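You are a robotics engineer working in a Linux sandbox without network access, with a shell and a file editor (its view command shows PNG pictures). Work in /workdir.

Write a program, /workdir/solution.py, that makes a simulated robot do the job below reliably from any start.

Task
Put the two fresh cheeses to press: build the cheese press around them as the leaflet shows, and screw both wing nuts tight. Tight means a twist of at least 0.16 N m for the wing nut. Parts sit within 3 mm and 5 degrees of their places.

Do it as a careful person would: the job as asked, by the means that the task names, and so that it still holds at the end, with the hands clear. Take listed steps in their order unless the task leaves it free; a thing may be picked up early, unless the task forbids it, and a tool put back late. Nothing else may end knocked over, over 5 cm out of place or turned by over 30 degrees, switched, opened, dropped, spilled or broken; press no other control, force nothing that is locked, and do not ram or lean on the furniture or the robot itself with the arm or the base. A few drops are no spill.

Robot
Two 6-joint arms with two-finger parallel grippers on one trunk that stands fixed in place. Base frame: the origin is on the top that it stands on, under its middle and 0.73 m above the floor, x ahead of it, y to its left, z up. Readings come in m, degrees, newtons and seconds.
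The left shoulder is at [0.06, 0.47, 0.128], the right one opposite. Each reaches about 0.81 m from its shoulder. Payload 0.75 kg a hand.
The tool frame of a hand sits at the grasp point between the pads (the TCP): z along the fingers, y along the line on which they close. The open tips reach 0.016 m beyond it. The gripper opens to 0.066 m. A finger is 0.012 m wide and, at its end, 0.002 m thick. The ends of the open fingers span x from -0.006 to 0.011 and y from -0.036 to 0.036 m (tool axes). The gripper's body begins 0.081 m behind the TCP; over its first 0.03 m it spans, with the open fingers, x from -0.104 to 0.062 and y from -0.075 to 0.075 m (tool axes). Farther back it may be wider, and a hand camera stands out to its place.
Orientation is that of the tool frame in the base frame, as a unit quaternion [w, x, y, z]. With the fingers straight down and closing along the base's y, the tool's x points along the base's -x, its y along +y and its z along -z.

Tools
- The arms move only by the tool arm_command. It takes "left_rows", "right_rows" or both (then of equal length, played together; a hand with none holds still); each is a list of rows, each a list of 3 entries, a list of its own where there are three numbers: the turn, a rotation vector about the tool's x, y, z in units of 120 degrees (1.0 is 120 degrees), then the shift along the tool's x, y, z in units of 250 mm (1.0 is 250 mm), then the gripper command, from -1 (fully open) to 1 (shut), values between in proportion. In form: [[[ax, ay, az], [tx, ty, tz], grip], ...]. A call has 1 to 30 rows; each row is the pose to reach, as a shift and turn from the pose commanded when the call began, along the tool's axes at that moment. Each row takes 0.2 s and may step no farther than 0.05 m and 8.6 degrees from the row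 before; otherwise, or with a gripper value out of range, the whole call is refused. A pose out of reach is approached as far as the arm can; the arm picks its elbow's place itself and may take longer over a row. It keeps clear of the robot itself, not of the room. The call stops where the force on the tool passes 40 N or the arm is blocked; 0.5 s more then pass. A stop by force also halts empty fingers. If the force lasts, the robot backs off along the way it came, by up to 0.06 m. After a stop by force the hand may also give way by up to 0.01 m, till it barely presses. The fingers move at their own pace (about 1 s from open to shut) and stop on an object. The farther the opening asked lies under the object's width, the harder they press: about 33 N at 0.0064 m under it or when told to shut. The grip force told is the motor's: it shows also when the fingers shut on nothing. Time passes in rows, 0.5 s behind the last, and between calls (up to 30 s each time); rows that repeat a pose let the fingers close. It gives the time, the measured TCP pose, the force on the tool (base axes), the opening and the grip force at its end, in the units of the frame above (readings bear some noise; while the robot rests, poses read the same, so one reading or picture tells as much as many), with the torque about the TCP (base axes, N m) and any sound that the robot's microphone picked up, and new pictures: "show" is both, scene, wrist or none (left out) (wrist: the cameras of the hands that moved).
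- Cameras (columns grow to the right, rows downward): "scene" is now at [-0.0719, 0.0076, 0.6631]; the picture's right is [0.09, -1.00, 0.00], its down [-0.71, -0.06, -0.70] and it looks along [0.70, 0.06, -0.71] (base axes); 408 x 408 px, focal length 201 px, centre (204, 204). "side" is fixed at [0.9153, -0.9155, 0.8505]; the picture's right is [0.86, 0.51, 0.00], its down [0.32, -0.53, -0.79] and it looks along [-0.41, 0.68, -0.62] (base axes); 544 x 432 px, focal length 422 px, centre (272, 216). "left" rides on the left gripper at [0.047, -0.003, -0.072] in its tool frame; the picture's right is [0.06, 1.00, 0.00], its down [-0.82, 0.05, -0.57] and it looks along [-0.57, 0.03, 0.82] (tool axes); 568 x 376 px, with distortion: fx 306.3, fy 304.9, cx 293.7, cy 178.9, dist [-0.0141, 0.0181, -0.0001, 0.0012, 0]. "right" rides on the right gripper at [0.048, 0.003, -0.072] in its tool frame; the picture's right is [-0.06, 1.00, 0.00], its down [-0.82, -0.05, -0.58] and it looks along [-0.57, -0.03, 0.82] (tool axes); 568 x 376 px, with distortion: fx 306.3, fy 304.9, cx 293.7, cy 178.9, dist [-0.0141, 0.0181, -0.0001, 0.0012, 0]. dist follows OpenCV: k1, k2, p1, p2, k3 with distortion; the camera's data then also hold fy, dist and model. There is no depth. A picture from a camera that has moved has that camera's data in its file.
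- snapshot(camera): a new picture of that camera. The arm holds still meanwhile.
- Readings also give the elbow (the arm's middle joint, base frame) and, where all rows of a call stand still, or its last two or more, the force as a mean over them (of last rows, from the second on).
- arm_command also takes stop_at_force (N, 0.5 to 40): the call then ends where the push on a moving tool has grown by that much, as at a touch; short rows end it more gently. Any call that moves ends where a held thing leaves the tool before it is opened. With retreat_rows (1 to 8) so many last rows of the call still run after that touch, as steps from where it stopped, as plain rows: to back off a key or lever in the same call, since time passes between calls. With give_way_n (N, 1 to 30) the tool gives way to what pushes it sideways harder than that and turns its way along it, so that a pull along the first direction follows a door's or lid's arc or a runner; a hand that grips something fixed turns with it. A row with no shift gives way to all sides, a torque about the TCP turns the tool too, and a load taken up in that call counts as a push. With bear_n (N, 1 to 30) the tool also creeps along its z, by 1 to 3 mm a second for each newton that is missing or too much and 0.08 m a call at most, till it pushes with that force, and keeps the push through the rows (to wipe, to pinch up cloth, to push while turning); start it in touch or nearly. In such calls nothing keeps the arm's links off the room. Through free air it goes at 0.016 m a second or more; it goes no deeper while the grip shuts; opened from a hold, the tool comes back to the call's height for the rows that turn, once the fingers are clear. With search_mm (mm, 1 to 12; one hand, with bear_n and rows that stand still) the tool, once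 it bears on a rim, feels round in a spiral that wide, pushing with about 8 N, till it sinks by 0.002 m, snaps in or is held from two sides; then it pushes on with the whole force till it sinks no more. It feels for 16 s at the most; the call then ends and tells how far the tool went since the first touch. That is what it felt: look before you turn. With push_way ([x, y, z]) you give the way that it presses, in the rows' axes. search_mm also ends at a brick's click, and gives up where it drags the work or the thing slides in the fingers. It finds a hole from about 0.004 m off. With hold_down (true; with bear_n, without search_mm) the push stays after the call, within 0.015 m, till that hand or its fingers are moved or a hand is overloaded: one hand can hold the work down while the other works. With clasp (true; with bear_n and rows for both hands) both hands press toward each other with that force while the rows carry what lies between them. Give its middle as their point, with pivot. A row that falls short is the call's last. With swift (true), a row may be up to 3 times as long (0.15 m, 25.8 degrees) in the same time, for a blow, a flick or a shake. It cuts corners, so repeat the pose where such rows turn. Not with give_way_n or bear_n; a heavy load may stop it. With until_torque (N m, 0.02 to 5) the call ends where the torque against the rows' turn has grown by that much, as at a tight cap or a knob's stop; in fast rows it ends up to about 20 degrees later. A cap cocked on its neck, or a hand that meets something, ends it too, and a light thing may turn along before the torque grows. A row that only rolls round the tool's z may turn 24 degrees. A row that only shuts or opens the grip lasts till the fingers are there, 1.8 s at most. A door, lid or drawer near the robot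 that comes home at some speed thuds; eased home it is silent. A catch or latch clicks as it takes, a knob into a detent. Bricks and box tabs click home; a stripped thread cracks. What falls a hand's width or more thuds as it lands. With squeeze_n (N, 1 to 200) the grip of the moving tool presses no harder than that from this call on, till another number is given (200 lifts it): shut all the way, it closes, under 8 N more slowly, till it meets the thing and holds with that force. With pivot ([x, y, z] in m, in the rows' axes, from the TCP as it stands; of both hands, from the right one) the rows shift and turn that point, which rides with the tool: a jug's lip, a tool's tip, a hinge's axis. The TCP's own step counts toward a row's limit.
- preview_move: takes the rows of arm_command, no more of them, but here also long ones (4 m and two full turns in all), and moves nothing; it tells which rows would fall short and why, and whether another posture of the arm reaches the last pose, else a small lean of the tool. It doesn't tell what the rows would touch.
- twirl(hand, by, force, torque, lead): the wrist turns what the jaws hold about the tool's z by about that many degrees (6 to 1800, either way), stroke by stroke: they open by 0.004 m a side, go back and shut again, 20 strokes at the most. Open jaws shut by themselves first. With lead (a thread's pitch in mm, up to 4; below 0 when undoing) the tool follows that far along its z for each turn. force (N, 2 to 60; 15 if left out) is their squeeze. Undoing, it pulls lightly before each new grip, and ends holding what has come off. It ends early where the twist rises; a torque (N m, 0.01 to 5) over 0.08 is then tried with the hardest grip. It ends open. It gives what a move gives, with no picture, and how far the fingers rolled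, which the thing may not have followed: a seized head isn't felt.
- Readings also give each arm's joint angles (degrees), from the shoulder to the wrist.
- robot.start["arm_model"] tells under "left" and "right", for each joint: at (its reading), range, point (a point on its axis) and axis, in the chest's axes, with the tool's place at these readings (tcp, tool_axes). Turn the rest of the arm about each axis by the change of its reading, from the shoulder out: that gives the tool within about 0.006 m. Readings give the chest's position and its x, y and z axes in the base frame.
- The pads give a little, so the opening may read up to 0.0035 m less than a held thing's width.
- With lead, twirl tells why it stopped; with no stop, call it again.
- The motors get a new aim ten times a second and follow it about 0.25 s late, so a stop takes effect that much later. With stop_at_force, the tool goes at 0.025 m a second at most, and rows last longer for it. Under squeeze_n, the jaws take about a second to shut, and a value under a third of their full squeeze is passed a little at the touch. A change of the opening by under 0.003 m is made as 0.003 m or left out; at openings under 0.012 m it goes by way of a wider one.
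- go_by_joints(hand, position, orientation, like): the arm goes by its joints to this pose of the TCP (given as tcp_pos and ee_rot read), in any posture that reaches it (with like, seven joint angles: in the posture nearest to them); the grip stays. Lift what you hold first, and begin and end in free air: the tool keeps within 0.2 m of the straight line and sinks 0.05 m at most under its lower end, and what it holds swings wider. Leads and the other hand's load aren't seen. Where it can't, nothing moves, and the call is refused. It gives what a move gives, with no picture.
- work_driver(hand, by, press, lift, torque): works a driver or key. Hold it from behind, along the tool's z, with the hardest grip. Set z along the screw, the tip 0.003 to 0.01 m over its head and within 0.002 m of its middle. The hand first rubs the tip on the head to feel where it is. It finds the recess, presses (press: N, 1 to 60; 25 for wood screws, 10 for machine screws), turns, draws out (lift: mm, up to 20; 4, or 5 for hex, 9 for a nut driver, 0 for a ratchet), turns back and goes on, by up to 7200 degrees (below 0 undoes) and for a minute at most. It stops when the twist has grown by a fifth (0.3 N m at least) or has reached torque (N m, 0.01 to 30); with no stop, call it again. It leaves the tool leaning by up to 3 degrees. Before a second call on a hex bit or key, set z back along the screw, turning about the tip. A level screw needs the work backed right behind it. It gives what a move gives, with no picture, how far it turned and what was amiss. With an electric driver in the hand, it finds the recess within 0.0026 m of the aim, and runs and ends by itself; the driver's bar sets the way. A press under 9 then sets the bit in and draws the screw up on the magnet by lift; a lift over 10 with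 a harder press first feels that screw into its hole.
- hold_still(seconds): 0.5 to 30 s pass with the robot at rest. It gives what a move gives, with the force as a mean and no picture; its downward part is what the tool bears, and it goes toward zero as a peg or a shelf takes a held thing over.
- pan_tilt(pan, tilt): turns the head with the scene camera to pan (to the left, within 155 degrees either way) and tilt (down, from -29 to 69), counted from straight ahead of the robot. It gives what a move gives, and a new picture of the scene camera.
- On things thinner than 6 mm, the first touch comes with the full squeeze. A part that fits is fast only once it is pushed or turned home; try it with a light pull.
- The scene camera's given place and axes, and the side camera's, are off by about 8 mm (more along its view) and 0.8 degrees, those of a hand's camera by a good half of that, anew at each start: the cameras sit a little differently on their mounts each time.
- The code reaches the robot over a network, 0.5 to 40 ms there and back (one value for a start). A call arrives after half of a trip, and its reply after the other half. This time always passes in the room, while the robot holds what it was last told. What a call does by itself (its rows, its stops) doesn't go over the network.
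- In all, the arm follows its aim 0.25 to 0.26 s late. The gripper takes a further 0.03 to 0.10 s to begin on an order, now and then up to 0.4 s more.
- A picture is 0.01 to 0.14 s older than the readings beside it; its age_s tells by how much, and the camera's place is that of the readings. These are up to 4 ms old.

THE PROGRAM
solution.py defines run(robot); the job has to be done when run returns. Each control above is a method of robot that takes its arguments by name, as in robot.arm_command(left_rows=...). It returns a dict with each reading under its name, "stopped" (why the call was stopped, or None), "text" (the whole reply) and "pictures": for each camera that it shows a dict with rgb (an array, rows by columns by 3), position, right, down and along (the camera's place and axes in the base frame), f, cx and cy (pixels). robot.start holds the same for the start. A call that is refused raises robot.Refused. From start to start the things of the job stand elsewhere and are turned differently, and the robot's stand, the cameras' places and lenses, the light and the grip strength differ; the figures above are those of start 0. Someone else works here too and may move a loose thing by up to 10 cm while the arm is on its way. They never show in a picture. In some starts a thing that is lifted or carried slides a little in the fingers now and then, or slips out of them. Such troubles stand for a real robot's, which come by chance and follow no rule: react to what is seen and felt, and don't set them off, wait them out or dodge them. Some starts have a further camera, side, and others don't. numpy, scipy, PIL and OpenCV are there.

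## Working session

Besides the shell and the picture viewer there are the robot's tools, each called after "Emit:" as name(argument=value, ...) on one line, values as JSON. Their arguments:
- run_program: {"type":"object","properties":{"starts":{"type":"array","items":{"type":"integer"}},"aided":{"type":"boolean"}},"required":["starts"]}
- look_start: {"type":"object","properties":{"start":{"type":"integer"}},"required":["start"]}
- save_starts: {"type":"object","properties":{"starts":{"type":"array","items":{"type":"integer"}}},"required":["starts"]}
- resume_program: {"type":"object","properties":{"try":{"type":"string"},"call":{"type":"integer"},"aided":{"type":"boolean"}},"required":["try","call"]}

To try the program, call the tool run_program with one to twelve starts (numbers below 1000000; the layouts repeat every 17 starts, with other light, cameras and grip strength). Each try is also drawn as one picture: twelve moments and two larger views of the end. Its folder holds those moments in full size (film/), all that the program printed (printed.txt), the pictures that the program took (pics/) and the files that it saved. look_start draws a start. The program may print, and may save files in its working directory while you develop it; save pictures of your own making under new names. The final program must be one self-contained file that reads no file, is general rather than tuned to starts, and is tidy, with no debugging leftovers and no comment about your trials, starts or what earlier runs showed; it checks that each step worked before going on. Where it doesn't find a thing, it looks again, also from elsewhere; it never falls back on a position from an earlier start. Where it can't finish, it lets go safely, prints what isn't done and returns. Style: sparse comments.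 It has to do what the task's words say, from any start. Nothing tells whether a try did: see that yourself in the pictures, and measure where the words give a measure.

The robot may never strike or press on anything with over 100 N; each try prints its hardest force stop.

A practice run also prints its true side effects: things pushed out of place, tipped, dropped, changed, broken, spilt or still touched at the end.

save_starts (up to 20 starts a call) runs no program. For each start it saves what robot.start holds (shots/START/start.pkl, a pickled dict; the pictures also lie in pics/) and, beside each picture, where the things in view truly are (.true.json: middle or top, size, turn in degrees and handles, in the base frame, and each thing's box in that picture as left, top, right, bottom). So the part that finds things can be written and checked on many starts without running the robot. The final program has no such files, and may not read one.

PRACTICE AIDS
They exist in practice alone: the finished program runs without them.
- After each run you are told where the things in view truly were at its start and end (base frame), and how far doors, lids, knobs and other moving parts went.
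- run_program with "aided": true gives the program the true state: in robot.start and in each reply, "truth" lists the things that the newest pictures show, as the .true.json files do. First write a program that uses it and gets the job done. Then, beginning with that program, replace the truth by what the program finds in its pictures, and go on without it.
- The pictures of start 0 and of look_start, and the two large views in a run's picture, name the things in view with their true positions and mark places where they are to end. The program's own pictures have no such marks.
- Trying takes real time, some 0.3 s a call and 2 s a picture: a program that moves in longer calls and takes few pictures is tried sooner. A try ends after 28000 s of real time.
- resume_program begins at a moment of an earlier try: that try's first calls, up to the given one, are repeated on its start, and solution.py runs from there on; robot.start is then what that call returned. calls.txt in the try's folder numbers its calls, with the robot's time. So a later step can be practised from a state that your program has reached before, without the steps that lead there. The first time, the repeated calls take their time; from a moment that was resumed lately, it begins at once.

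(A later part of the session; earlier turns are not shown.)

```bash
cd /workdir/dev; cat src/g_*.py src/h_*.py
```

```text
# ---------------------------------------------------------------- moving

FAST, SLOW, CREEP = 36, 12, 4  # mm in a row
FAR = 0.03


def through(*postures):
    return np.vstack([postures[0]] + [np.linspace(a, b, int(norm((b - a) * [2, 2, 2, 1, 1, 0.5]) / 3) + 2)[1:]
                                      for a, b in zip(postures, postures[1:])])


def strides(path):
    """The lengths of a path's steps in mm; a turn of the tool by a degree counts as five."""
    tools = [links(q)[2] for q in path]
    steps = np.array([step_to(A, B) for A, B in zip(tools, tools[1:])])
    return np.maximum(np.linalg.norm(steps[:, :3], axis=1), 5 * np.linalg.norm(steps[:, 3:], axis=1))


def apart(these, those):
    return (np.linalg.norm(these[..., None, :3] - those[:, :3], axis=-1)
            - these[..., None, 3] - those[:, 3]).min(-1)


class Robot:
    """Moves the arms among the things that are believed to be there."""

    def __init__(self, controls):
        self.controls, self.things = controls, []
        self.arms = self.left, self.right = [Arm(side, controls.start) for side in SHOULDERS]

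    def other(self, arm):
        return self.right if arm is self.left else self.left

    def placed(self):
        return [thing for thing in self.things if thing.placed()]

    def held(self, arm):
        return [thing for thing in self.things if thing.parent is arm]

    def call(self, control, moving, **arguments):
        try:
            reply = getattr(self.controls, control)(**arguments)
        except self.controls.Refused as refusal:
            reply = self.controls.hold_still(seconds=0.5)
            reply["stopped"] = f"a move was refused ({refusal})"
        for arm in self.arms:
            arm.read(reply)
            if arm in moving and "commanded pose is now the measured" in reply["text"]:
                arm.aim = arm.q
            elif arm in moving and (reply["stopped"] or "out of reach" in reply["text"]):
                arm.aim = arm.q - sag(arm.q) - arm.lag[:, 0]
                reply["stopped"] = reply["stopped"] or "an arm could not follow"
        return reply

    def jump(self, arm, q):
        """Goes to a posture by the joints, after which the commanded pose is known for certain."""
        T = shifted(links(q)[2], arm.shoulder)
        arm.aim = q
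        self.call("go_by_joints", [arm], hand=arm.side, position=T[:3, 3].tolist(),
                  orientation=np.roll(Rotation.from_matrix(T[:3, :3]).as_quat(), 1).tolist(),
                  like=np.insert(q * JOINT_SIGNS[arm.side], 2, 0).tolist())

    def send(self, aims, show="none", **options):
        count = max(len(these) for these in aims.values())
        size = int(np.ceil(count / np.ceil(count / 24)))
        for start in range(0, count, size):
            rows = {arm.side + "_rows": arm.rows(these[start:start + size])
                    for arm, these in aims.items()}
            reply = self.call("arm_command", aims, show=show if start + size >= count else "none",
                              **rows, **options)
            if reply["stopped"]:
                raise Trouble(reply["stopped"])
        return reply

    def follow(self, paths, pace, free=True, show="none"):
        """Plays paths of equal length together; `free` tells that nothing will be touched."""
        paths = {arm: np.vstack([arm.q, path]) for arm, path in paths.items()}
        along = np.r_[0, np.cumsum(np.max([strides(path) for path in paths.values()], axis=0) + 1e-6)]
        count = int(along[-1] / pace) + 3
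        speeds = np.minimum(np.minimum(np.arange(count), np.arange(count)[::-1]) + 1, 3)
        at = np.cumsum(speeds) / speeds.sum() * along[-1]
        reply = self.send({arm: arm.aims(np.array([np.interp(at, along, q) for q in path.T]).T, free)
                           for arm, path in paths.items()}, show)
        for arm, path in paths.items():
            if free:
                if strides([arm.q, path[-1]])[0] > 25:
                    raise Trouble("an arm has not arrived")
                arm.learn_lag(path[0], path[-1])
        return reply

    def slide(self, arm, T, pace=SLOW, **options):
        """Takes the tool along a straight line."""
        return self.follow({arm: [arm.reach(P) for P in between(arm.pose(), T)]}, pace, **options)

    def settle(self, arm, T, aside, up):
        """Comes to rest within some mm of T, trying again while friction leaves the tool too far off."""
        for attempt in range(8):
            miss = step_to(arm.pose(), T)
            if max(norm(miss[:2]) / aside, abs(miss[2]) / up, norm(miss[3:]) / aside) < 1 + attempt / 6:
                break
            self.slide(arm, T)

    def set_jaws(self, arms, opening, squeeze=200):
        for arm in arms:
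            arm.opening = opening
        return self.send({arm: [arm.aim] * 3 for arm in arms}, squeeze_n=squeeze)

    def gaps(self, these, skip=()):
        """How far each ball is from the table and from the things, up to FAR."""
        points, gap = these[..., :3], these[..., 2].copy()
        for thing in self.placed():
            if thing not in skip:
                local = apply(inv(thing.pose()), points)
                near = (np.abs(local) - thing.kind.half).max(-1) < these[..., 3] + FAR
                if near.any():
                    gap[near] = np.minimum(gap[near], thing.kind.distance(local[near]))
        return np.minimum(gap - these[..., 3], FAR)

    def room(self, arm, path, opening, target=None):
        """The arm's clearance at each posture. Its fingers may touch the target."""
        held, tools = self.held(arm), [arm.pose(q) for q in path]
        ends = [moved_balls(T, FINGER_BALLS) for T in jaw_poses(np.eye(4), opening)]
        ends = np.vstack(ends + [moved_balls(t.local, t.kind.balls) for t in held if t is not target])
        body = np.array([np.vstack([arm.limb(q), moved_balls(T, PALM_BALLS)]) for q, T in zip(path, tools)])
        tall = np.vstack([t.points() for t in self.placed() if t not in held])
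        tall = np.array([apply(inv(T), tall[tall[:, 2] > 0.03]) for T in tools])
        near = np.linalg.norm(tall + Z * 0.1, axis=2) < 0.15
        palm = np.full(near.shape, FAR)
        palm[near] = PALM.distance(tall[near])
        ends = np.array([moved_balls(T, ends) for T in tools])
        hand = np.hstack([body[:, -len(PALM_BALLS):], ends])
        post = np.linalg.norm(hand[..., :2] - arm.shoulder[:2], axis=2).min(1) - POST_RADIUS
        return np.min([self.gaps(body, held).min(1) - 3 * MM, palm.min(1) - 2 * MM, post,
                       self.gaps(ends, held + [target]).min(1)], axis=0)

    def elbow_room(self, arm, path, coming=()):
        """How far, less a margin, the arm keeps from the other one as that is now and is going to be."""
        def body(a, q):
            return np.vstack([a.limb(q), moved_balls(a.pose(q), HAND_BALLS)])
        other = self.other(arm)
        return apart(np.array([body(arm, q) for q in path]),
                     np.vstack([body(other, q) for q in (other.q, *coming)])).min(1) - 0.02

    def exits(self, arm, q):
        """Short ways that lead up and away from a posture, with their lengths."""
        tool, ways = arm.pose(q), [(0, [q])]
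        for height in (0.04, 0.09, 0.15):
            ways.append((height + 0.01, [q, np.maximum(q - [0, 150 * height, 0, 0, 0, 0], JOINT_LOW)]))
            with suppress(Trouble):
                ways.append((height, [q] + [arm.reach(T) for T in between(tool, shifted(tool, Z * height))]))
        return ways

    def route(self, arm, goal):
        """A path to a posture that keeps clear of everything, the other arm included."""
        if self.elbow_room(arm, [goal])[0] < -0.015:
            raise NoWay("the other arm is in the way")
        draws = np.random.default_rng(0)
        pairs = sorted(product(self.exits(arm, arm.q), self.exits(arm, goal)), key=lambda p: p[0][0] + p[1][0])
        ways = [out + back[::-1] for (_, out), (_, back) in pairs]
        for (_, out), (_, back) in pairs * 2:
            detour = (out[-1] + back[-1]) / 2 + draws.normal([0, -15, 0, 0, 0, 0], [12, 12, 15, 15, 15, 25])
            ways.append(out + [detour.clip(JOINT_LOW, JOINT_HIGH)] + back[::-1])
        best = (0, None)
        for count, way in enumerate(ways):
            path = through(*way)
            room = np.minimum(self.room(arm, path, arm.width), self.elbow_room(arm, path))
            along = np.r_[0, np.cumsum(strides(path))] * MM
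            eased = np.min([np.minimum(tight + far / 5, max(tight, 0) + far / 15) - 3 * MM
                            for tight, far in ((room[0], along), (room[-1], along[-1] - along))], axis=0)
            best = max(best, (room[room < eased].min(initial=FAR), path), key=first)
            if best[0] > max(0.02 - count * 0.3 * MM, 0.006):
                return best[1]
        raise NoWay("no way is free")

    def travel(self, arm, goal, **options):
        return self.follow({arm: self.route(arm, goal)}, FAST, **options)


# ---------------------------------------------------------------- looking

# Tool poses of the right arm for a survey: x, y, z, azimuth and lean.
SURVEY = [(0.55, -0.45, 0.28, -120, -30), (0.32, -0.35, 0.26, 0, -15), (0.31, -0.15, 0.25, 10, 0),
          (0.42, -0.17, 0.24, 70, 10), (0.55, -0.25, 0.28, 180, -30), (0.5, -0.55, 0.28, 90, 0),
          (0.35, -0.55, 0.28, 60, 0)]
PARKED = np.array([0, -15, 100, 0, 90, 0])
LEAST = 0.42  # the merit from which on a fit is trusted


def strain(q):
    """Grows as a posture nears the joints' limits, and as the arm straightens and so gets shaky."""
    limits = np.maximum(1 - np.minimum(q - JOINT_LOW, JOINT_HIGH - q) / 12, 0)
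    return (limits ** 2).sum(-1) + (np.maximum(80 - q[..., 2], 0) / 33) ** 2


class Observer(Robot):
    """Keeps the belief up to date from the hands' cameras."""

    def __init__(self, controls):
        super().__init__(controls)
        self.belief = Belief()
        for arm in self.arms:
            self.belief.reset(arm, np.diag(ARM_DOUBT ** 2))

    def add(self, kind, T, cov):
        self.things.append(Thing(kind, T))
        self.belief.reset(self.things[-1], cov)
        return self.things[-1]

    def put(self, thing, parent, T, cov):
        """From now on the thing is believed to be at T and to move with its parent."""
        thing.parent, thing.local = parent, inv(parent.pose()) @ T if parent else T
        self.belief.reset(thing, cov)

    def all_of(self, kind):
        return [thing for thing in self.things if thing.kind is kind]

    def nearest_arm(self, point):
        return min(self.arms, key=lambda arm: norm(arm.shoulder - point))

    def scenery(self, but=None):
        return [(t.kind, t.pose()) for t in self.placed() if t is not but and t.kind is not UNSEEN]

    def travel(self, arm, goal, **options):
        self.belief.loosen(arm, np.diag(ARM_DRIFT ** 2))
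        return super().travel(arm, goal, **options)

    def park(self, arm):
        if np.abs(arm.q - PARKED).max() > 2:
            try:
                self.travel(arm, PARKED)
            except NoWay:
                self.travel(self.other(arm), PARKED)
                self.travel(arm, PARKED)

    def view(self, arm, reply=None):
        reply = reply or self.send({arm: [arm.aim]}, show="wrist")
        return View(reply["pictures"][arm.side], arm, self.other(arm))

    def views(self):
        reply = self.send({arm: [arm.aim] for arm in self.arms}, show="wrist")
        return [self.view(arm, reply) for arm in self.arms]

    def study(self, view, slack=0.12, skip=None):
        """Fits the things in a view, the large ones first, and notes those that are plainly missing."""
        for thing in sorted(self.placed(), key=lambda t: -t.kind.radius):
            if thing is not skip and thing.kind not in (LEAFLET, PEGS, UNSEEN):
                if view.sees(thing.points()).mean() > 0.12:
                    fit = self.belief.observe(view, thing, self.scenery(thing), LEAST, slack)
                    if fit.share > 0.6 and fit.score() < 0.18 and norm((thing.pose() - view.camera())[:3, 3]) < 0.3:
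                        view.missing.append(thing)

    def track(self, views, thing, wide):
        """Follows a thing that may have moved by as much as `wide`; gives the merit of its fit."""
        for view in views:
            self.study(view, skip=thing)
        scenery, T, near = self.scenery(thing), thing.pose(), doubt(0.7, 0.7, 0.7, 0.7)
        fits = [Fit(views, thing.shape(), T, cov, scenery)
                for cov in (near, block_diag(wide[:3, :3], near[3:, 3:]), wide)]
        best = max(fits, key=lambda fit: fit.score() - 0.05 * fits.index(fit))
        if best is not fits[0] and best.merit > LEAST:
            note("      shifted", thing.kind.name, np.array([f.score() for f in fits]) * 100, step_to(T, best.pose))
            self.put(thing, thing.parent, best.pose, doubt(1, 1, 1.5, 1.5))
        merit = 0
        for view in views:
            fit = self.belief.observe(view, thing, scenery, LEAST)
            if fit.merit > LEAST and not fit.taken:
                note("      rejected", thing.kind.name, fit.merit, step_to(thing.pose(), fit.pose))
                self.belief.loosen(thing, doubt(1.5, 1.5, 1.5, 1.5))
                fit = self.belief.observe(view, thing, scenery, LEAST)
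            merit = max(merit, fit.merit)
        return merit

    def floor(self):
        """The height above which a hand is clear of lost parts."""
        return max([0.06 + max(t.kind.half[2], 0.04) for t in self.things if t.lost], default=0)

    def vantage(self, arm, points, but=None, unlike=(), coming=()):
        """The posture from which the arm's camera best sees these points, and from a new side."""
        centre, scenery, options = points.mean(0), self.scenery(but), []
        sides = [view.camera()[:3, 3] - centre for view in unlike]
        for azimuth, pitch, distance in product(range(0, 360, 20), (15, 40, 65), (0.18, 0.24, 0.32, 0.42)):
            tool = arm.facing(centre, azimuth, pitch, distance)
            q = arm.solve(tool)
            if q is not None and tool[2, 3] > self.floor():
                novelty = min([angle(arm.camera(q)[:3, 3] - centre, side) for side in sides], default=90)
                options.append((strain(q) / 2 + distance / 0.08 + (max(70 - novelty, 0) / 30) ** 2
                                + abs(pitch - 45) / 50 + norm(q - arm.q) / 300, q))
        found = []
        for cost, q in sorted(options, key=first):
            if len(found) > 2 and cost > sorted(option[0] for option in found)[2]:
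                break
            if min(self.room(arm, [q], arm.width)[0], self.elbow_room(arm, [q], coming)[0]) > 0.015:
                seen = Sight(arm, q, self.other(arm)).sees(points, scenery).mean()
                if seen > 0.15:
                    found.append((cost + 7 * (1 - seen), q))
        for _, q in sorted(found, key=first)[:3]:
            with suppress(Trouble):
                self.route(arm, q)
                return q
        return None

    def open_up(self, arm):
        """Opens the empty hand if there is room for that, so that its camera sees more."""
        if arm.opening < FULL_OPENING and self.room(arm, [arm.q], FULL_OPENING)[0] > 5 * MM:
            self.set_jaws([arm], FULL_OPENING)

    def behold(self, arm, points, **options):
        """A view of these points, if the empty hand can get one."""
        self.open_up(arm)
        q = self.vantage(arm, points, **options)
        return [] if q is None else [self.view(arm, self.travel(arm, q, show="wrist"))]

    def survey(self, arm):
        self.open_up(arm)
        side, views = 1 if arm is self.right else -1, []
        for x, y, z, azimuth, lean in SURVEY:
            q = arm.reach(pointing((x, side * y, z), side * azimuth, lean))
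            views.append(self.view(arm, self.travel(arm, q, show="wrist")))
        self.park(arm)
        return views


# ---------------------------------------------------------------- finding

CELL = 0.003
GRID = np.moveaxis(np.mgrid[0.2:0.82:CELL, -0.75:0.75:CELL, 0:1], 0, -1)[:, :, 0]
TABLE = (GRID[..., 0] > 0.27) & (GRID[..., 0] < 0.78) & (np.abs(GRID[..., 1]) < 0.64)
PARTS = [PAN, BAR, HOOP, HOOP, CHEESE, CHEESE, FOLLOWER, FOLLOWER, SPRING, SPRING, COLLAR, COLLAR, NUT, NUT]


def stencil(kind, yaw):
    """A filter that answers to the part's footprint on another colour."""
    body, reach = kind.solids[0], int(kind.radius / CELL) + 6
    cells = np.moveaxis(np.mgrid[-reach:reach + 1, -reach:reach + 1, 0:1], 0, -1)[:, :, 0] * CELL
    depth = body.depth(cells @ turn(Z * yaw) + body.centre)
    inside, around = depth < 0, (depth > 0.003) & (depth < 0.015)
    return inside / inside.sum() - around / around.sum()


class Finder(Observer):
    """Finds parts by their colour and makes sure of them by their edges."""

    def rating(self, fit):
        """How well a fit agrees with the pictures, less what it floats or sinks into other things."""
        gap = self.gaps(moved_balls(fit.pose, fit.kind.balls), self.all_of(PEGS)).min()
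        twin = any(norm((t.pose() - fit.pose)[:3, 3]) < 1.5 * t.kind.half.min()
                   for t in self.placed() if t.kind is fit.kind)
        return fit.score() - max(abs(gap) / MM - 2, 0) * 0.03 - twin

    def ground(self, places, but=None):
        """The places lifted onto what is known to lie there."""
        heights = np.zeros(len(places))
        for kind, T in self.scenery(but):
            if kind in (TRAY, BASE, PAN, BAR):
                near = np.linalg.norm(places - T[:3, 3], axis=1) < kind.radius + 0.02
                eye = T[:3, 3] * [1, 1, 0] + Z * 20
                rays = (places[near] - eye) @ T[:3, :3]
                top = 20 * (1 - kind.solids[0].entry(apply(inv(T), eye), rays))
                heights[near] = np.maximum(heights[near], top)
        return places + np.outer(heights, Z)

    def sightings(self, kind, views, region):
        """Places on the ground, with headings, where the views show a patch like the part."""
        places, scenery = self.ground(GRID[region]), self.scenery()
        points = places + Z * (kind.solids[0].centre[2] - kind.corners[:, 2].min())
        shades = np.array([view.shades(kind.skin, points) for view in views])
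        if kind in (TRAY, BASE):
            shades = 0.35 * shades + 0.65 * (1 - np.array([view.shades("table", points) for view in views]))
        some = shades.max(0) > 0.3
        alike, weights = [(k, T) for k, T in scenery if k.skin in PALE and kind.skin in PALE], []
        for view in views:
            rays = points[some] - view.camera()[:3, 3]
            seen = view.sees(points[some], scenery) & view.sees(points[some] + unit(rays) * 0.03, alike)
            weights.append(seen / (rays ** 2).sum(1))
        votes, cells = np.zeros(region.shape, np.float32), tuple(np.argwhere(region)[some].T)
        votes[cells] = (weights * shades[:, some]).sum(0) / (np.sum(weights, 0) + 4)
        yaws = range(0, 180, 4) if kind.radius > 0.05 else [0]
        answers = np.array([cv2.filter2D(votes, -1, stencil(kind, yaw), borderType=cv2.BORDER_CONSTANT)[region]
                            for yaw in yaws])
        best, found = answers.max(0), []
        while len(found) < 5 and best.max() > 0.04:
            i = best.argmax()
            found.append((places[i], yaws[answers[:, i].argmax()]))
            best[np.linalg.norm((places - places[i])[:, :2], axis=1) < 1.5 * kind.half[:2].min() + 0.01] = 0
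        return found

    def identify(self, kind, views, place, yaw):
        """The best fit of a part that lies level or leans at a place."""
        scenery, points = self.scenery(), apply(kind.resting(place, 0, yaw), kind.balls[:, :3])
        views = sorted(views, key=lambda v: -v.sees(points, scenery).mean() / norm(v.camera()[:3, 3] - place))[:4]
        large, fits = kind.radius > 0.05, []
        for tilt in kind.tilts:
            for turned_by in [0] if large or not (tilt % 180 or kind.spin) else range(0, 360, 30):
                T = kind.resting(place, tilt, yaw + turned_by)
                if not any(likeness(kind, T, S) for S, _ in fits):
                    fits.append((T, Fit(views, kind, T, doubt(5, 0.5, 0.5, 3 if large else 12), scenery)))
        level = sorted([(self.rating(fit), fit) for _, fit in fits], key=first, reverse=True)
        starts = [fit.pose for rating, fit in level[:3] if rating > max(0.3, level[0][0] - 0.2)]
        if 0.2 < level[0][0] < 0.75 and not large:
            starts += [kind.resting(place * [1, 1, 0.5], 25, way) for way in range(0, 360, 60)]
        leaning = [Fit(views, kind, T, doubt(4, 4, 4 if large else 12, 2 if large else 10), scenery) for T in starts]
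        rating, best = max(level[:1] + [(self.rating(fit) - 0.03, fit) for fit in leaning], key=first)
        again = Fit(views, kind, best.pose, doubt(1.5, 1, 2, 2), scenery)
        return max((rating, best), (self.rating(again) - 0.03, again), key=first)

    def pegs_within(self, region):
        feet = [apply(pegs.pose(), peg.centre * [1, 1, 0] + Z * TRAY.half[2])
                for pegs, peg in product(self.all_of(PEGS), PEGS.solids)]
        return [(foot, 0) for foot in feet if region[tuple(((foot - GRID[0, 0])[:2] / CELL).astype(int))]]

    def find(self, kind, views, region):
        """The pose of a part whose place is not known, or None. A shiny one may mirror its tray."""
        found = [(0.5, None)]
        for place, yaw in self.sightings(kind, views, region) + self.pegs_within(region) * (kind in (COLLAR, NUT)):
            rating, fit = self.identify(kind, views, place, yaw)
            note("   candidate", kind.name, fit.pose[:3, 3] / MM, angle(fit.pose[:3, 2], Z), fit.merit, fit.contrast, rating)
            found.append((rating, fit.pose))
            if rating > 0.7:
                break
        return max(found, key=first)[1]

    def lay(self, thing, T):
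        """Believes a thing to lie at T, on whatever is under it."""
        def gap():
            return self.gaps(moved_balls(thing.pose(), thing.kind.balls), others).min() / MM
        others = [t for t in self.things if t.kind is not TRAY or t is thing]
        self.put(thing, None, T, doubt(2, 1.5, 2, 2))
        tilt = angle(T[:3, 2], Z)
        if min(tilt, 180 - tilt) < 3 and abs(gap()) < 3:
            thing.local = turned(T, turn_onto(T[:3, 2], Z * np.sign(T[2, 2])), T[:3, 3])
            self.put(thing, None, shifted(thing.local, -Z * gap() * MM), doubt(2, 0.4, 0.5, 2))
        elif abs(gap()) < 3:
            self.put(thing, None, shifted(T, -Z * gap() * MM / 2), doubt(2, 0.8, 2, 2))

    def calibrate(self, views):
        """Finds the trays and the base in rough views, and with them the errors of the arms."""
        def support(kind, T):
            fits = [Fit([view], kind, T, doubt(20, 10, 3, 5), []) for view in views]
            return sum(fit.merit + fit.contrast for fit in fits)
        for slacks in ((8, 5), (5, 3, 1.5)):
            self.things = []
            for kind, count in ((TRAY, 2), (BASE, 1)):
                for place, yaw in self.sightings(kind, views, TABLE)[:count]:
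                    poses = [kind.resting(place * [1, 1, 0], 0, yaw + quarter) for quarter in (0, 90)]
                    self.add(kind, max(poses, key=lambda T: support(kind, T)), doubt(15, 0.3, 0.1, 5))
            if len(self.things) < 3:
                raise Trouble("the trays and the base are not all in sight")
            for slack, view in product(slacks, views):
                self.study(view, slack)

    def explore(self):
        """Looks the table over from above, clear of all that may stand on it, and maps it."""
        self.things = [Thing(UNSEEN, np.eye(4))]
        for arm in self.arms:
            self.park(arm)
        self.recognise(self.survey(self.left) + self.survey(self.right))
        for thing in self.things:
            if thing.lost:
                self.search(thing)

    def recognise(self, views):
        def add_best(kind, fits):
            self.add(kind, max(fits, key=Fit.score).pose, doubt(1, 1, 1, 1))
        self.calibrate(views)
        add_best(LEAFLET, [Fit(views, LEAFLET_FACE, flat(0.2, y), doubt(25, 0.5, 0.3, 6), [])
                           for y in np.arange(-0.15, 0.16, 0.06)])
        for kinds, slack in ((PARTS[:8], 0.6), (PARTS[8:], 0.12)):
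            for kind in kinds:
                T = self.find(kind, views, TABLE)
                thing = self.add(kind, flat(0.5, 0.3 if kind in (HOOP, CHEESE, FOLLOWER) else -0.3), doubt(9, 9, 9, 9))
                thing.lost = T is None
                if not thing.lost:
                    self.lay(thing, T)
            for view in views:
                self.study(view, slack)
        add_best(PEGS, [Fit(views, PEGS, T, doubt(0.5, 0.3, 0.1, 0.2), self.scenery())
                        for tray in self.all_of(TRAY) for T in spun(tray.pose(), 180)])

    def look_round(self, centre, radius, earlier):
        views = []
        for arm in sorted(self.arms, key=lambda arm: norm(arm.shoulder - centre))[:1 + (radius > 0.15)]:
            self.park(self.other(arm))
            if radius > 1:
                views += self.survey(arm)
            for _ in range(2 * (radius < 1)):
                circle = centre * [1, 1, 0] + ring(min(radius * 0.6, 0.2) / MM, 20, n=12)
                views += self.behold(arm, circle, unlike=earlier + views)
        for view in views:
            self.study(view)
        return views

    def close_look(self, thing, earlier=()):
        arm = self.nearest_arm(thing.pose()[:3, 3])
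        self.park(self.other(arm))
        return self.behold(arm, thing.points(), but=thing, unlike=earlier)

    def verify(self, thing, views):
        """Looks closely and from a new side at what may be a lost part; adds that view to the others."""
        close = self.close_look(thing, views)
        for view in close:
            self.study(view)
        views += close
        T = thing.pose()
        place = T[:3, 3] * [1, 1, 0] + Z * max(thing.points()[:, 2].min(), 0)
        poses = [T, self.identify(thing.kind, views, place, heading(T[:3, 0]))[1].pose]
        fit = max([Fit(views, thing.kind, S, doubt(1.5, 1, 2, 2), self.scenery()) for S in poses], key=self.rating)
        self.lay(thing, fit.pose)
        score = Fit(close or views, thing.kind, fit.pose, doubt(1, 1, 1, 1), self.scenery()).score()
        note("   verify", score, self.rating(fit), fit.pose[:3, 3] / MM)
        return score > 0.6 and self.rating(fit) > 0.5

    def search(self, thing):
        """Looks for a lost part in ever wider circles, from ever new sides."""
        before, views = thing.pose(), []
        for radius in (0.14, 0.2, 0.35, 2):
            views += self.look_round(before[:3, 3], radius, views)
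            region = np.linalg.norm(GRID[..., :2] - before[:2, 3], axis=2) < radius
            for _ in range(3 * bool(views)):
                T = self.find(thing.kind, views, region)
                if T is None:
                    break
                self.lay(thing, T)
                unmoved = norm((T - before)[:3, 3]) < 4 * MM
                if self.verify(thing, views) or unmoved and not thing.faint:
                    thing.lost, thing.faint = False, unmoved
                    self.track(views[-2:], thing, doubt(2, 1, 2, 2))
                    return
                region &= np.linalg.norm(GRID[..., :2] - T[:2, 3], axis=2) > thing.kind.half[:2].min()
        self.put(thing, None, before, doubt(9, 9, 9, 9))
```

```bash
cd /workdir/dev; cat src/i_*.py
```

```text
# ---------------------------------------------------------------- choosing grips

class Grip:
    """How a part is held: the middle of the contact, its width, how far the tips reach past it and how
    much wider the jaws open (all mm), and the squeeze (N). The jaws close along the part's y as turned
    by `facing`. The tool may lean about that line, and twist off it."""

    def __init__(self, point, width, depth, play, squeeze, facing=(0, 0, 0), leans=range(-130, 131, 10),
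                 twists=(0,), cost=0):
        self.point, self.width, self.axes = np.array(point) * MM, width * MM, turn(facing)
        self.contact = PAD - Z * depth * MM
        self.opening, self.squeeze = min((width + play) * MM, FULL_OPENING), squeeze
        self.holds = [(self, self.tool(lean, twist), cost + abs(twist) / 15) for lean in leans for twist in twists]

    def tool(self, lean, twist):
        deeper = Z * self.width / 2 * abs(np.sin(np.radians(twist)))
        return pose(self.point, self.axes @ turn(Y * (180 - lean)) @ turn(X * twist)) @ pose(deeper - self.contact)

    def fits(self, width):
        return 0.5 * self.width < width < self.width + 6 * MM


UPPER_HALF, ALL_ROUND, TWISTS = range(-60, 61, 10), range(-180, 180, 15), (0, -12, 12, -24, 24)
GUESS = 0.6
WING_ACROSS = rotvec(turn(Y * 31) @ turn(Z * 90))
GRIPS = {
    PAN: [Grip((x, y, 3), 3, 4, 18, 200, leans=UPPER_HALF, cost=abs(x) / 25)
          for x in (0, -25, 25) for y in (-43.5, 43.5)],
    HOOP: [Grip((0, 0, 12), 60, 5, 6, 12), Grip((0, 28.6, 18), 2.8, 4, 18, 12, leans=UPPER_HALF, cost=3)],
    CHEESE: [Grip((0, 0, 6), 50.8, 3, 15, 4), Grip((0, 0, 6), 50.8, 3, 7, 4, cost=1)],
    FOLLOWER: [Grip((0, 0, 9), 18, 5, 14, 20), Grip((0, 0, -13.5), 52, 3, 14, 20, leans=ALL_ROUND, cost=3)],
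    BAR: [Grip((x, 0, 1), 30, 4, play, 40, leans=UPPER_HALF, twists=TWISTS, cost=abs(x) / 25 + (play < 20) / 2)
          for x in (0, -20, 20, -45, 45) for play in (20, 10)],
    SPRING: [Grip((0, 0, 3), 19.4, 4, 16, 12), Grip((0, 0, 6), 19.4, 2.5, 7, 12, twists=TWISTS, cost=1)],
    COLLAR: [Grip((0, 0, 1.5), 24, 2, 16, 25), Grip((0, 0, 1.5), 24, 2, 7, 25, twists=TWISTS, cost=1)],
    NUT: [Grip((0, 0, 5), 40, 4, 14, 25, Z * 90, twists=TWISTS),
          Grip((0, 0, 5), 40, 3, 7, 25, Z * 90, twists=TWISTS, cost=0.7),
          Grip((0, 0, 3.5), 40, 2.5, 10, 25, Z * 90, range(120, 241, 10), TWISTS, 1),
          Grip((13, 0, 1.5), 11.5, 3, 10, 25, WING_ACROSS, twists=TWISTS + (-36, 36), cost=1.5),
          *[Grip((0, 0, -5.2), 10.5, -2.5, 9, 25, X * facing, range(-20, 21, 10), TWISTS, 1) for facing in (-90, 90)]],
}


def holds_on(kind):
    return [hold for grip in GRIPS[kind] for hold in grip.holds]


def rough_holds(kind, T):
    """Holds from all sides on a part that lies at T. They are only good enough to move it aside."""
    cloud = np.random.default_rng(0).uniform(-1, 1, (15000, 3)) * kind.half
    cloud, holds = cloud[kind.distance(cloud) < 0], []
    for solid, yaw, lean, twist, depth in product(kind.solids, range(0, 360, 15), range(-70, 71, 10),
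                                                  TWISTS + (-36, 36), (4, 1.5)):
        axes = T[:3, :3].T @ pointing(Z, yaw, lean)[:3, :3] @ turn(X * twist)
        x, y, z = ((cloud - solid.centre) @ axes).T / MM
        pinched, passed = [y[(z < depth + margin) & (np.abs(x) < 5 + margin + (depth - z) / 3)] for margin in (-1, 2)]
        if len(pinched):
            middle, width = (pinched.max() + pinched.min()) / 2, np.ptp(pinched)
            slope = 2 * np.abs(passed - middle).max() - width
            if width + slope < 61:
                holds += Grip(solid.centre / MM + axes[:, 1] * middle, width, depth, slope + 6, GRIPS[kind][0].squeeze,
                              rotvec(axes), [180], cost=slope / 3 + abs(twist) / 15 + 3 / depth).holds
    return holds


def backed(tool, distance):
    return tool @ pose(-Z * distance)


def awkwardness(arm, tools, rise, fine):
    """What it costs to hold the tool in these poses and to raise it from there; for fine work its
    camera should look down."""
    lean, pitch = [np.degrees(np.arccos(np.clip(-tools[..., 2, :3] @ axis, -1, 1)))
                   for axis in (Z, arm.mount[:3, 2])]
    cost = (np.maximum(strain(arm.postures(tools)), strain(arm.postures(pose(Z * rise) @ tools)))
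            + (lean / 50) ** 2 + fine * (np.maximum(pitch - 45, 0) / 15) ** 2)
    return np.where((lean < 95) & np.isfinite(cost), cost, np.inf)


class Choices:
    """What it costs some arms to have some holds on a part in some places, each of them a list of poses.

    Checking the clearance takes long, so that share of a cost is guessed until it is needed.
    """

    def __init__(self, robot, thing, arms, holds, places, rise=0.015, fine=False, leeway=0):
        self.robot, self.thing, self.places, self.rise, self.leeway = robot, thing, places, rise, leeway
        self.keys = [(arm, grip, G) for arm in arms for grip, G, _ in holds]
        relative = np.array([G for _, G, _ in holds])[:, None]
        hands = np.array([np.vstack([apply(T, JAW.corners) for T in jaw_poses(np.eye(4), grip.opening)]).T
                          for grip, _, _ in holds])
        self.costs = np.empty((len(places), len(self.keys), len(places[0])), np.float32)
        for costs, poses in zip(self.costs, places):
            tools = np.array(poses) @ relative
            above = (tools[..., 2, :3] @ hands).min(-1) + tools[..., 2, 3] - thing.kind.footing(poses[0])[2]
            extra = (np.where((above > 0) | (leeway > 0), [[cost + GUESS] for _, _, cost in holds], np.inf)
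                     + np.abs((tools[..., :3, :3] * robot.whim).sum((2, 3))))
            costs[:] = np.vstack([awkwardness(arm, tools, rise, fine) + extra for arm in arms])
        self.least, self.checked = self.costs.min(2), np.zeros(self.costs.shape, bool)

    def favour_upright(self):
        self.costs += np.reshape([(angle(poses[0][:3, 2], Z) / 90) ** 2 for poses in self.places], (-1, 1, 1))
        self.least = self.costs.min(2)

    def pose(self, place, key):
        return self.places[place][self.costs[place, key].argmin()]

    def check(self, place, key):
        """Completes the least cost for a place and a key; tells whether that was still to do."""
        place %= len(self.places)
        entry = place, key, self.costs[place, key].argmin()
        if self.checked[entry]:
            return False
        arm, grip, G = self.keys[key]
        tool, room, lies = self.pose(place, key) @ G, np.zeros(1), self.thing.local
        if self.thing.parent is None:
            self.thing.local = self.pose(place, key)
        with suppress(Trouble):
            way = ([arm.reach(shifted(tool, Z * rise)) for rise in (0, self.rise, self.rise + 0.015)]
                   + [arm.reach(backed(tool, back)) for back in (0.017, 0.033, 0.05, 0.07)])
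            room = (self.robot.room(arm, way, grip.opening, self.thing) + self.leeway).clip(max=0.02) / MM
        self.thing.local = lies
        self.costs[entry] += (2 / (room + 1) - 2 / 21).sum() - GUESS if room.min() > 0.3 else np.inf
        if len(self.places) > 1 and room.min() < 5:
            self.costs[place] += 0.1
        self.checked[entry], self.least[place] = True, self.costs[place].min(1)
        return True


def cheapest(*legs, limit=np.inf):
    """The cost, place and first key of the best plan. The choices of a leg must share their key."""
    for _ in range(4000):
        sums = [sum(choices.least for choices in leg) for leg in legs]
        total = sum(costs.min(1) for costs in sums)
        place = total.argmin()
        keys = [costs[place % len(costs)].argmin() for costs in sums]
        if total[place] >= limit:
            break
        if not any(choices.check(place, key) for leg, key in zip(legs, keys) for choices in leg):
            return float(total[place]), place, keys[0]
    return np.inf, None, None




# ---------------------------------------------------------------- handling

BUMPED = doubt(0.7, 0.05, 0.05, 0.4)
BUILDING_SITE = 0.28  # how far to either side the press may come to stand


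def sliding(thing, twist=0):
    """How a held part may shift between the pads."""
    tool = thing.parent.pose()
    J = block_diag(tool[:3, :3], tool[:3, :3])
    lever = thing.pose()[:3, 3] - apply(tool, thing.parent.grip.contact)
    J[:3, 3:] = np.radians(np.cross(tool[:3, :3].T, lever)).T / MM
    return J @ np.diag(np.square([3, 0.4, 4, 1.5 + twist, 8 + twist / 2, 2 + twist / 2])) @ J.T


class Handler(Finder):
    """Picks parts up and puts them down."""

    whim = np.zeros((3, 3))  # a random bias against some directions of the tool, so that new tries differ

    @property
    def base(self):
        return self.all_of(BASE)[0]

    def choices(self, thing, places, *options):
        """The choices for taking hold of a part anew."""
        return Choices(self, thing, self.arms, holds_on(thing.kind), places, *options)

    def as_held(self, thing, places, *options, leeway=2 * MM):
        """The choices for a part that stays in the hand as it is."""
        arm = thing.parent
        return Choices(self, thing, [arm], [(arm.grip, inv(thing.local), 0)], places, *options, leeway=leeway)

    def onward(self, thing, seat):
        """The choices for putting a part into a seat; none if it only has to make way for the base."""
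        return [] if seat.kind is BASE else [self.choices(thing, [seat.goals()], seat.rise, True)]

    def rests(self, thing, seat):
        """The places where a part could lie in the open, on the table or on a tray."""
        kind, found = thing.kind, []
        spots = np.array(list(product(np.arange(0.24, 0.63, 0.048), np.arange(-0.48, 0.49, 0.048), [0])))
        spots = self.ground(spots[np.abs(spots[:, 1]) >= BUILDING_SITE * (seat.kind is BASE)], thing)
        stances, tilt = [np.eye(4)], angle(thing.lay[:3, 2], Z)
        if 10 < tilt < 180 - 10 * kind.flips:
            stances.append(pose(R=turn(turn_onto(thing.lay[2, :3], Z))))
        if tilt > 135 and not kind.flips:
            stances += [pose(R=turn(X * halfway)) for halfway in kind.tilts[1:2]]
        for stance in stances:
            corners = apply(stance, kind.corners)
            half = np.abs(corners).max(0)[:2] + 0.012
            patch = np.array(list(product(*[np.linspace(-h, h, int(h / 0.005) + 2) for h in half], [0.006])))
            for yaw in range(0, kind.spin or 1, 30) if stance is stances[0] else range(0, 360, 45):
                points = spots[:, None] + patch @ turn(Z * yaw).T
                level = np.abs(self.gaps(np.pad(points, ((0, 0), (0, 0), (0, 1))), [thing]) - 0.006) < 1.5 * MM
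                posts = np.linalg.norm(np.abs(points[..., :2]) - SHOULDERS["left"][:2], axis=2) - POST_RADIUS
                free = (level & (posts > 0.02) & (np.abs(points) < [0.66, 0.53, 0.02]).all(2)).all(1)
                found += [likenesses(kind, flat(*spot - Z * corners[:, 2].min(), yaw) @ stance) for spot in spots[free]]
        found = found[::len(found) // 700 + 1]
        for bar in self.all_of(BAR):
            if bar.parent and kind.radius < 0.025:
                T = flat(*bar.pose()[:2, 3], bar.pose()[2, 3] + BAR.half[2] + kind.half[2], heading(bar.pose()[:3, 0]))
                found += [likenesses(kind, T @ flat(x, 0, 0, yaw))
                          for x in (-0.04, 0, 0.04) for yaw in range(0, kind.spin or 1, 30)]
        if not found:
            raise Trouble(f"there is no room to put the {kind.name} down")
        return found

    def inspect(self, thing):
        """Takes a close look at a part before a grip is chosen."""
        views = self.close_look(thing)
        merit = self.track(views, thing, doubt(5, 1, 12 if thing.kind is NUT else 2, 8))
        note("   inspect %.2f" % merit, len(views))
        for view in views:
            for missed in [thing] * int(merit < LEAST) + view.missing:
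                if not missed.faint and not missed.parent:
                    raise Lost(missed)

    def plan(self, thing, seat):
        """The arm, grip and tool pose to pick a part up with, and whether it can go straight to its seat."""
        thing.lay = thing.pose()
        here = self.choices(thing, [likenesses(thing.kind, thing.lay)])
        there = self.onward(thing, seat)
        cost, _, key = cheapest([here, *there]) if there else (np.inf, None, None)
        straight = True
        note("   direct", cost, key is not None and here.keys[key][0].side)
        if cost > 7:
            rests = self.choices(thing, self.rests(thing, seat))
            staged = cheapest((here, rests), (rests, *there), limit=cost - 2)
            if staged[2] is None and key is None:
                rests.favour_upright()
                staged = cheapest((here, rests))
            if staged[2] is not None:
                key, straight = staged[2], False
                note("   staged", staged[0], here.keys[key][0].side, rests.pose(*staged[1:])[:3, 3] / MM)
        if key is None:
            return *self.last_resort(thing), False
        thing.local = here.pose(0, key)
        return *here.keys[key], straight

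    def last_resort(self, thing):
        """The arm, grip and tool pose to get a part out of a corner in which its proper grips don't fit."""
        holds = rough_holds(thing.kind, thing.lay)
        for leeway in (0, 2 * MM) if holds else ():
            here = Choices(self, thing, self.arms, holds, [[thing.lay]], 0.03, leeway=leeway)
            key = cheapest([here])[2]
            if key is not None:
                note("   rough", leeway, here.keys[key][0].side, here.keys[key][1].width / MM, here.keys[key][1].opening / MM)
                return here.keys[key]
        raise Lost(thing, "lies where no hand can get at it")

    def approach(self, arm, thing, grip, G):
        """Brings the open jaws around a part; G is the tool's pose in the part's frame."""
        arm.grip, planned = grip, thing.pose()
        self.set_jaws([arm], grip.opening)
        reply = self.travel(arm, arm.reach(backed(planned @ G, 0.07)), show="wrist")
        for back in (0.03, 0):
            merit = self.track([self.view(arm, reply)], thing, doubt(5, 1, 2, 6))
            note("   approach %.2f" % merit, step_to(planned, thing.pose()))
            if merit < LEAST and not thing.faint:
                raise Lost(thing)
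            if norm((thing.pose() - planned)[:3, 3]) > 6 * MM:
                raise Trouble(f"the {thing.kind.name} has moved")
            reply = self.slide(arm, backed(thing.pose() @ G, back), show="wrist" if back else "none")
        if (inv(arm.pose()) @ thing.pose() @ G)[2, 3] > 8 * MM:
            raise Lost(thing)
        self.settle(arm, thing.pose() @ G, 1.2, 1)

    def pick(self, arm, thing, grip, G):
        self.approach(arm, thing, grip, G)
        thing.faint = False
        self.set_jaws([arm], 0, grip.squeeze)
        note("   width %.1f" % (arm.width / MM))
        if not grip.fits(arm.width):
            raise Lost(thing)
        local = inv(arm.pose()) @ thing.pose()
        contact, squared = apply(local, grip.point), turn_onto(local[:3, :3] @ grip.axes[:, 1], Y)
        local = shifted(turned(local, squared * (1 if norm(squared) < 6 else 0.6), contact), -Y * contact[1])
        self.put(thing, arm, arm.pose() @ local, np.diag(np.square([1.5, 0.5, 1.5, 3, 3, 3])))
        self.slide(arm, shifted(arm.pose(), Z * 0.015), CREEP, free=False)
        view = self.view(arm, self.slide(arm, shifted(arm.pose(), Z * 0.03), show="wrist"))
        self.check_hold(thing, [view], norm(squared) / 2)
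        note("   picked", step_to(local, thing.local))

    def check_hold(self, thing, views, twist=0):
        """Makes sure that a part is still in the hand, and sees how it lies there."""
        if not thing.parent.grip.fits(thing.parent.width):
            raise Lost(thing)
        self.belief.loosen(thing, doubt(0.5, 0.5, 1, 1))
        merit = self.track(views, thing, sliding(thing, twist))
        if merit < 0.25:
            merit = self.track(views, thing, 5 * sliding(thing, twist))
        note("   hold %.2f" % merit, len(views))

    def bring(self, thing, tool):
        """Takes a held part through free air; gives the view from there."""
        arm = thing.parent
        views = [self.view(arm, self.travel(arm, arm.reach(tool), show="wrist"))]
        self.check_hold(thing, views)
        return views

    def check_base(self, views):
        """Makes sure that the base still stands where it is believed to."""
        def agrees(least):
            fits = [self.belief.observe(view, self.base, self.scenery(self.base), LEAST) for view in views]
            note("      base", np.array([[fit.merit * fit.taken, fit.share] for fit in fits]).ravel() * 100)
            return (all(fit.share < 0.15 for fit in fits)
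                    or sum(fit.share * (fit.merit * fit.taken - least) for fit in fits) > 0)
        if not agrees(0.55):
            self.track(views, self.base, doubt(6, 0.2, 0.1, 3))
            if not agrees(0.48):
                raise Lost(self.base)

    def release(self, arm, thing):
        """Lets go and backs off; gives the views on the way."""
        self.set_jaws([arm], arm.grip.opening)
        self.put(thing, None, thing.pose(), doubt(2, 2, 2, 2))
        return [self.view(arm, self.slide(arm, backed(arm.pose(), back), show="wrist")) for back in (0.03, 0.04)]

    def watch(self, thing, seat, earlier):
        """Has the other arm look at a held part and its seat from a new side."""
        arm, home = thing.parent, seat.tool(thing, seat.drop)
        points = np.vstack([thing.points(), apply(home @ thing.local, thing.kind.balls[:, :3])])
        coming = [arm.reach(home), arm.reach(backed(home, 0.07))]
        return self.behold(self.other(arm), points, unlike=earlier, coming=coming)

    def check_fit(self, thing, seat, views):
        """How far a held part is seen to be beside and above its seat."""
        self.check_base(views)
        self.check_hold(thing, views)
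        note("      look", step_to(seat.target(0), thing.pose()))
        return seat.misfit(thing.pose())

    def probe(self, thing, seat, ledge, height):
        """Lowers a held part slowly; once it is on the rods, in small circles that slip it off their shoulders."""
        arm, end = thing.parent, seat.tool(thing, height)
        if ledge == seat.entry:
            self.slide(arm, end, 2, free=False)
        else:
            helix = [shifted(seat.tool(thing, h), turn(Z * 60 * k) @ X * 2 * MM)
                     for k, h in enumerate(np.linspace(ledge + MM, height, 18))]
            self.follow({arm: [arm.reach(T) for T in helix + [end]]}, 2, free=False)

    def enter(self, thing, seat, ledge, sides):
        """Gets a held part past a ledge, hopping on it until it sinks in."""
        arm, inside = thing.parent, max(ledge - seat.sure, min(ledge / 2, 1.6 * MM))
        for attempt in range(12):
            self.slide(arm, seat.tool(thing, ledge + 6.5 * MM), free=ledge == seat.entry)
            if attempt % 3 == 0 and (attempt or ledge == seat.entry):
                sides += self.watch(thing, seat, sides)
            self.check_fit(thing, seat, self.views())
            self.settle(arm, seat.tool(thing, ledge + 3.5 * MM), seat.play / 2, 2)
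            note("   hover", step_to(seat.target(ledge), thing.pose()), arm.q.round())
            for push in (2 * MM, 4 * MM):
                self.probe(thing, seat, ledge, inside - push)
                if seat.misfit(thing.pose())[1] < inside - 0.5 * MM:
                    break
            else:
                self.belief.loosen(arm, np.diag(9 * ARM_DRIFT ** 2))
            note("   probe", push, step_to(seat.target(ledge), thing.pose()))
            self.belief.loosen(thing, doubt(1, 1, 2, 1))
            self.belief.loosen(self.base, BUMPED)
            aside, height = self.check_fit(thing, seat, self.views())
            note("   aside %.1f above %.1f" % (aside / MM, (height - inside) / MM))
            drift = (thing.pose() - seat.pose())[:3, 3] * [0.5, 0.5, 0]
            if height < inside and aside < (seat.play + 1.2) * MM + norm(seat.offset):
                seat.offset = drift
                return inside
            # The next hops aim against the drift, and then all round the seat.
            seat.offset = (-unit(drift) * min(norm(drift), 0.6 * MM) if attempt < 3
                           else turn(Z * 137.5 * (attempt + 1)) @ X * 1.2 * MM)
        raise Trouble(f"the {thing.kind.name} does not go in")

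    def insert(self, thing, seat):
        """Lowers a held part into its seat while the other arm watches."""
        arm, goals = thing.parent, self.as_held(thing, [seat.goals()], seat.rise, True)
        if cheapest([goals])[2] is None:
            raise Trouble(f"the {thing.kind.name} cannot be put in as it is held")
        seat.stance, seat.offset = (inv(seat.pose()) @ goals.pose(0, 0))[:3, :3], np.zeros(3)
        sides = self.bring(thing, seat.tool(thing, seat.entry + 0.02))
        self.check_base(sides)
        for ledge in seat.ledges:
            height = self.enter(thing, seat, ledge, sides)
        if height - seat.drop > 3 * MM:
            self.slide(arm, seat.tool(thing, seat.drop), CREEP, free=False)
            note("   down ", step_to(seat.target(0), thing.pose()))
        self.confirm(thing, seat, self.release(arm, thing) + [self.view(self.other(arm))])

    def look_into(self, thing, seat):
        """Close views of a seat from both arms."""
        points, views = apply(seat.pose(), thing.kind.balls[:, :3]), []
        for arm in self.arms:
            views += self.behold(arm, points, but=thing, unlike=views)
        return views

    def confirm(self, thing, seat, views, close=False):
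        """Takes a part as seated unless close views, too, show it better somewhere else."""
        self.put(thing, None, seat.target(0), doubt(2, 2, 2, 2))
        self.belief.loosen(self.base, BUMPED)
        self.check_base(views)
        for view in views:
            self.study(view, skip=thing)
        T, scenery = seat.target(0), self.scenery(thing)
        snug = doubt(seat.play * 0.7, 0.15, 0.15, 5 if thing.kind is NUT else 0.4)
        home = Fit(views, thing.kind, T, snug, scenery)
        midway = seat.entry / 2
        astray = Fit(views, thing.kind, shifted(T, Z * midway), doubt(2, midway / MM + 1, 4, 2), scenery)
        best = astray if astray.merit > home.merit + 0.05 else home
        aside, height = seat.misfit(best.pose)
        note("   confirm %.2f %.2f aside %.1f height %.1f" % (home.merit, astray.merit, aside / MM, height / MM), step_to(T, home.pose), step_to(T, astray.pose))
        if best.merit < LEAST * 0.8:
            raise Lost(thing)
        shade = 7 * (thing.kind is CHEESE)  # its rim is hard to see in the hoop
        if aside > (seat.play + 1.2 + shade) * MM or height > (1.8 + shade) * MM:
            self.put(thing, None, best.pose, doubt(1, 1, 1, 1))
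            if close:
                raise Trouble(f"the {thing.kind.name} is not in its seat")
            return self.confirm(thing, seat, self.look_into(thing, seat) or views, True)
        self.put(thing, seat.parent.thing, T, snug)
        for view in views:
            self.belief.observe(view, thing, scenery, LEAST)
        seat.thing = thing

    def staging(self, thing, seat):
        """Where to put a held part down so that it can best be taken on to its seat; failing that, anyhow."""
        places = self.rests(thing, seat)
        now, later = self.as_held(thing, places, leeway=0), self.choices(thing, places)
        now.favour_upright()
        lowest = max(apply(thing.local, thing.kind.corners)[:, 2].max(), PAD[2]) + 3 * MM
        grounds = [thing.kind.footing(poses[0]) for poses in places]
        anyhow = self.as_held(thing, [[pointing(ground + Z * lowest, azimuth, 0) @ thing.local
                                       for azimuth in range(0, 360, 30)] for ground in grounds])
        onward = later, *self.onward(thing, seat)
        for choices, legs in ((now, [onward]), (now, [[later]]), (now, []), (anyhow, [])):
            place = cheapest([choices], *legs)[1]
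            if place is not None:
                return choices.pose(place, 0)
        raise Trouble(f"the {thing.kind.name} cannot be put down as it is held")

    def set_down(self, arm, thing, seat):
        T = self.staging(thing, seat)
        self.bring(thing, shifted(T, Z * 0.03) @ inv(thing.local))
        self.slide(arm, shifted(T, Z * 4 * MM) @ inv(thing.local))
        self.slide(arm, T @ inv(thing.local), 2, free=False)
        views = self.release(arm, thing)
        self.lay(thing, pose(thing.pose()[:3, 3] * [1, 1, 0] + T[:3, 3] * Z, T[:3, :3]))
        merit = self.track(views, thing, doubt(4, 1, 5, 8))
        note("   set down %.2f" % merit, T[:3, 3] / MM, step_to(T, thing.pose()))
        if merit < LEAST:
            raise Lost(thing)

    def install(self, thing, seat):
        """Takes a part to its seat or, if one grip cannot do that, a stage nearer to it."""
        self.inspect(thing)
        arm, grip, G, straight = self.plan(thing, seat)
        self.park(self.other(arm))
        self.pick(arm, thing, grip, G)
        if straight:
            self.insert(thing, seat)
        else:
            self.set_down(arm, thing, seat)

    def engaged(self, arm):
        return bool(self.held(arm) or arm.pose()[2, 3] < self.floor() or self.room(arm, [arm.q], arm.width)[0] < 0.012)

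    def withdraw(self, arm):
        """Takes a hand up from among the things."""
        if not self.held(arm):
            self.set_jaws([arm], max(arm.width, arm.grip.opening if arm.grip else 0))
            self.slide(arm, backed(arm.pose(), 0.03), free=False)
        rise = np.clip(0.22 - arm.pose()[2, 3], 0.01, 0.1)
        self.slide(arm, shifted(arm.pose(), Z * rise), free=False)
```

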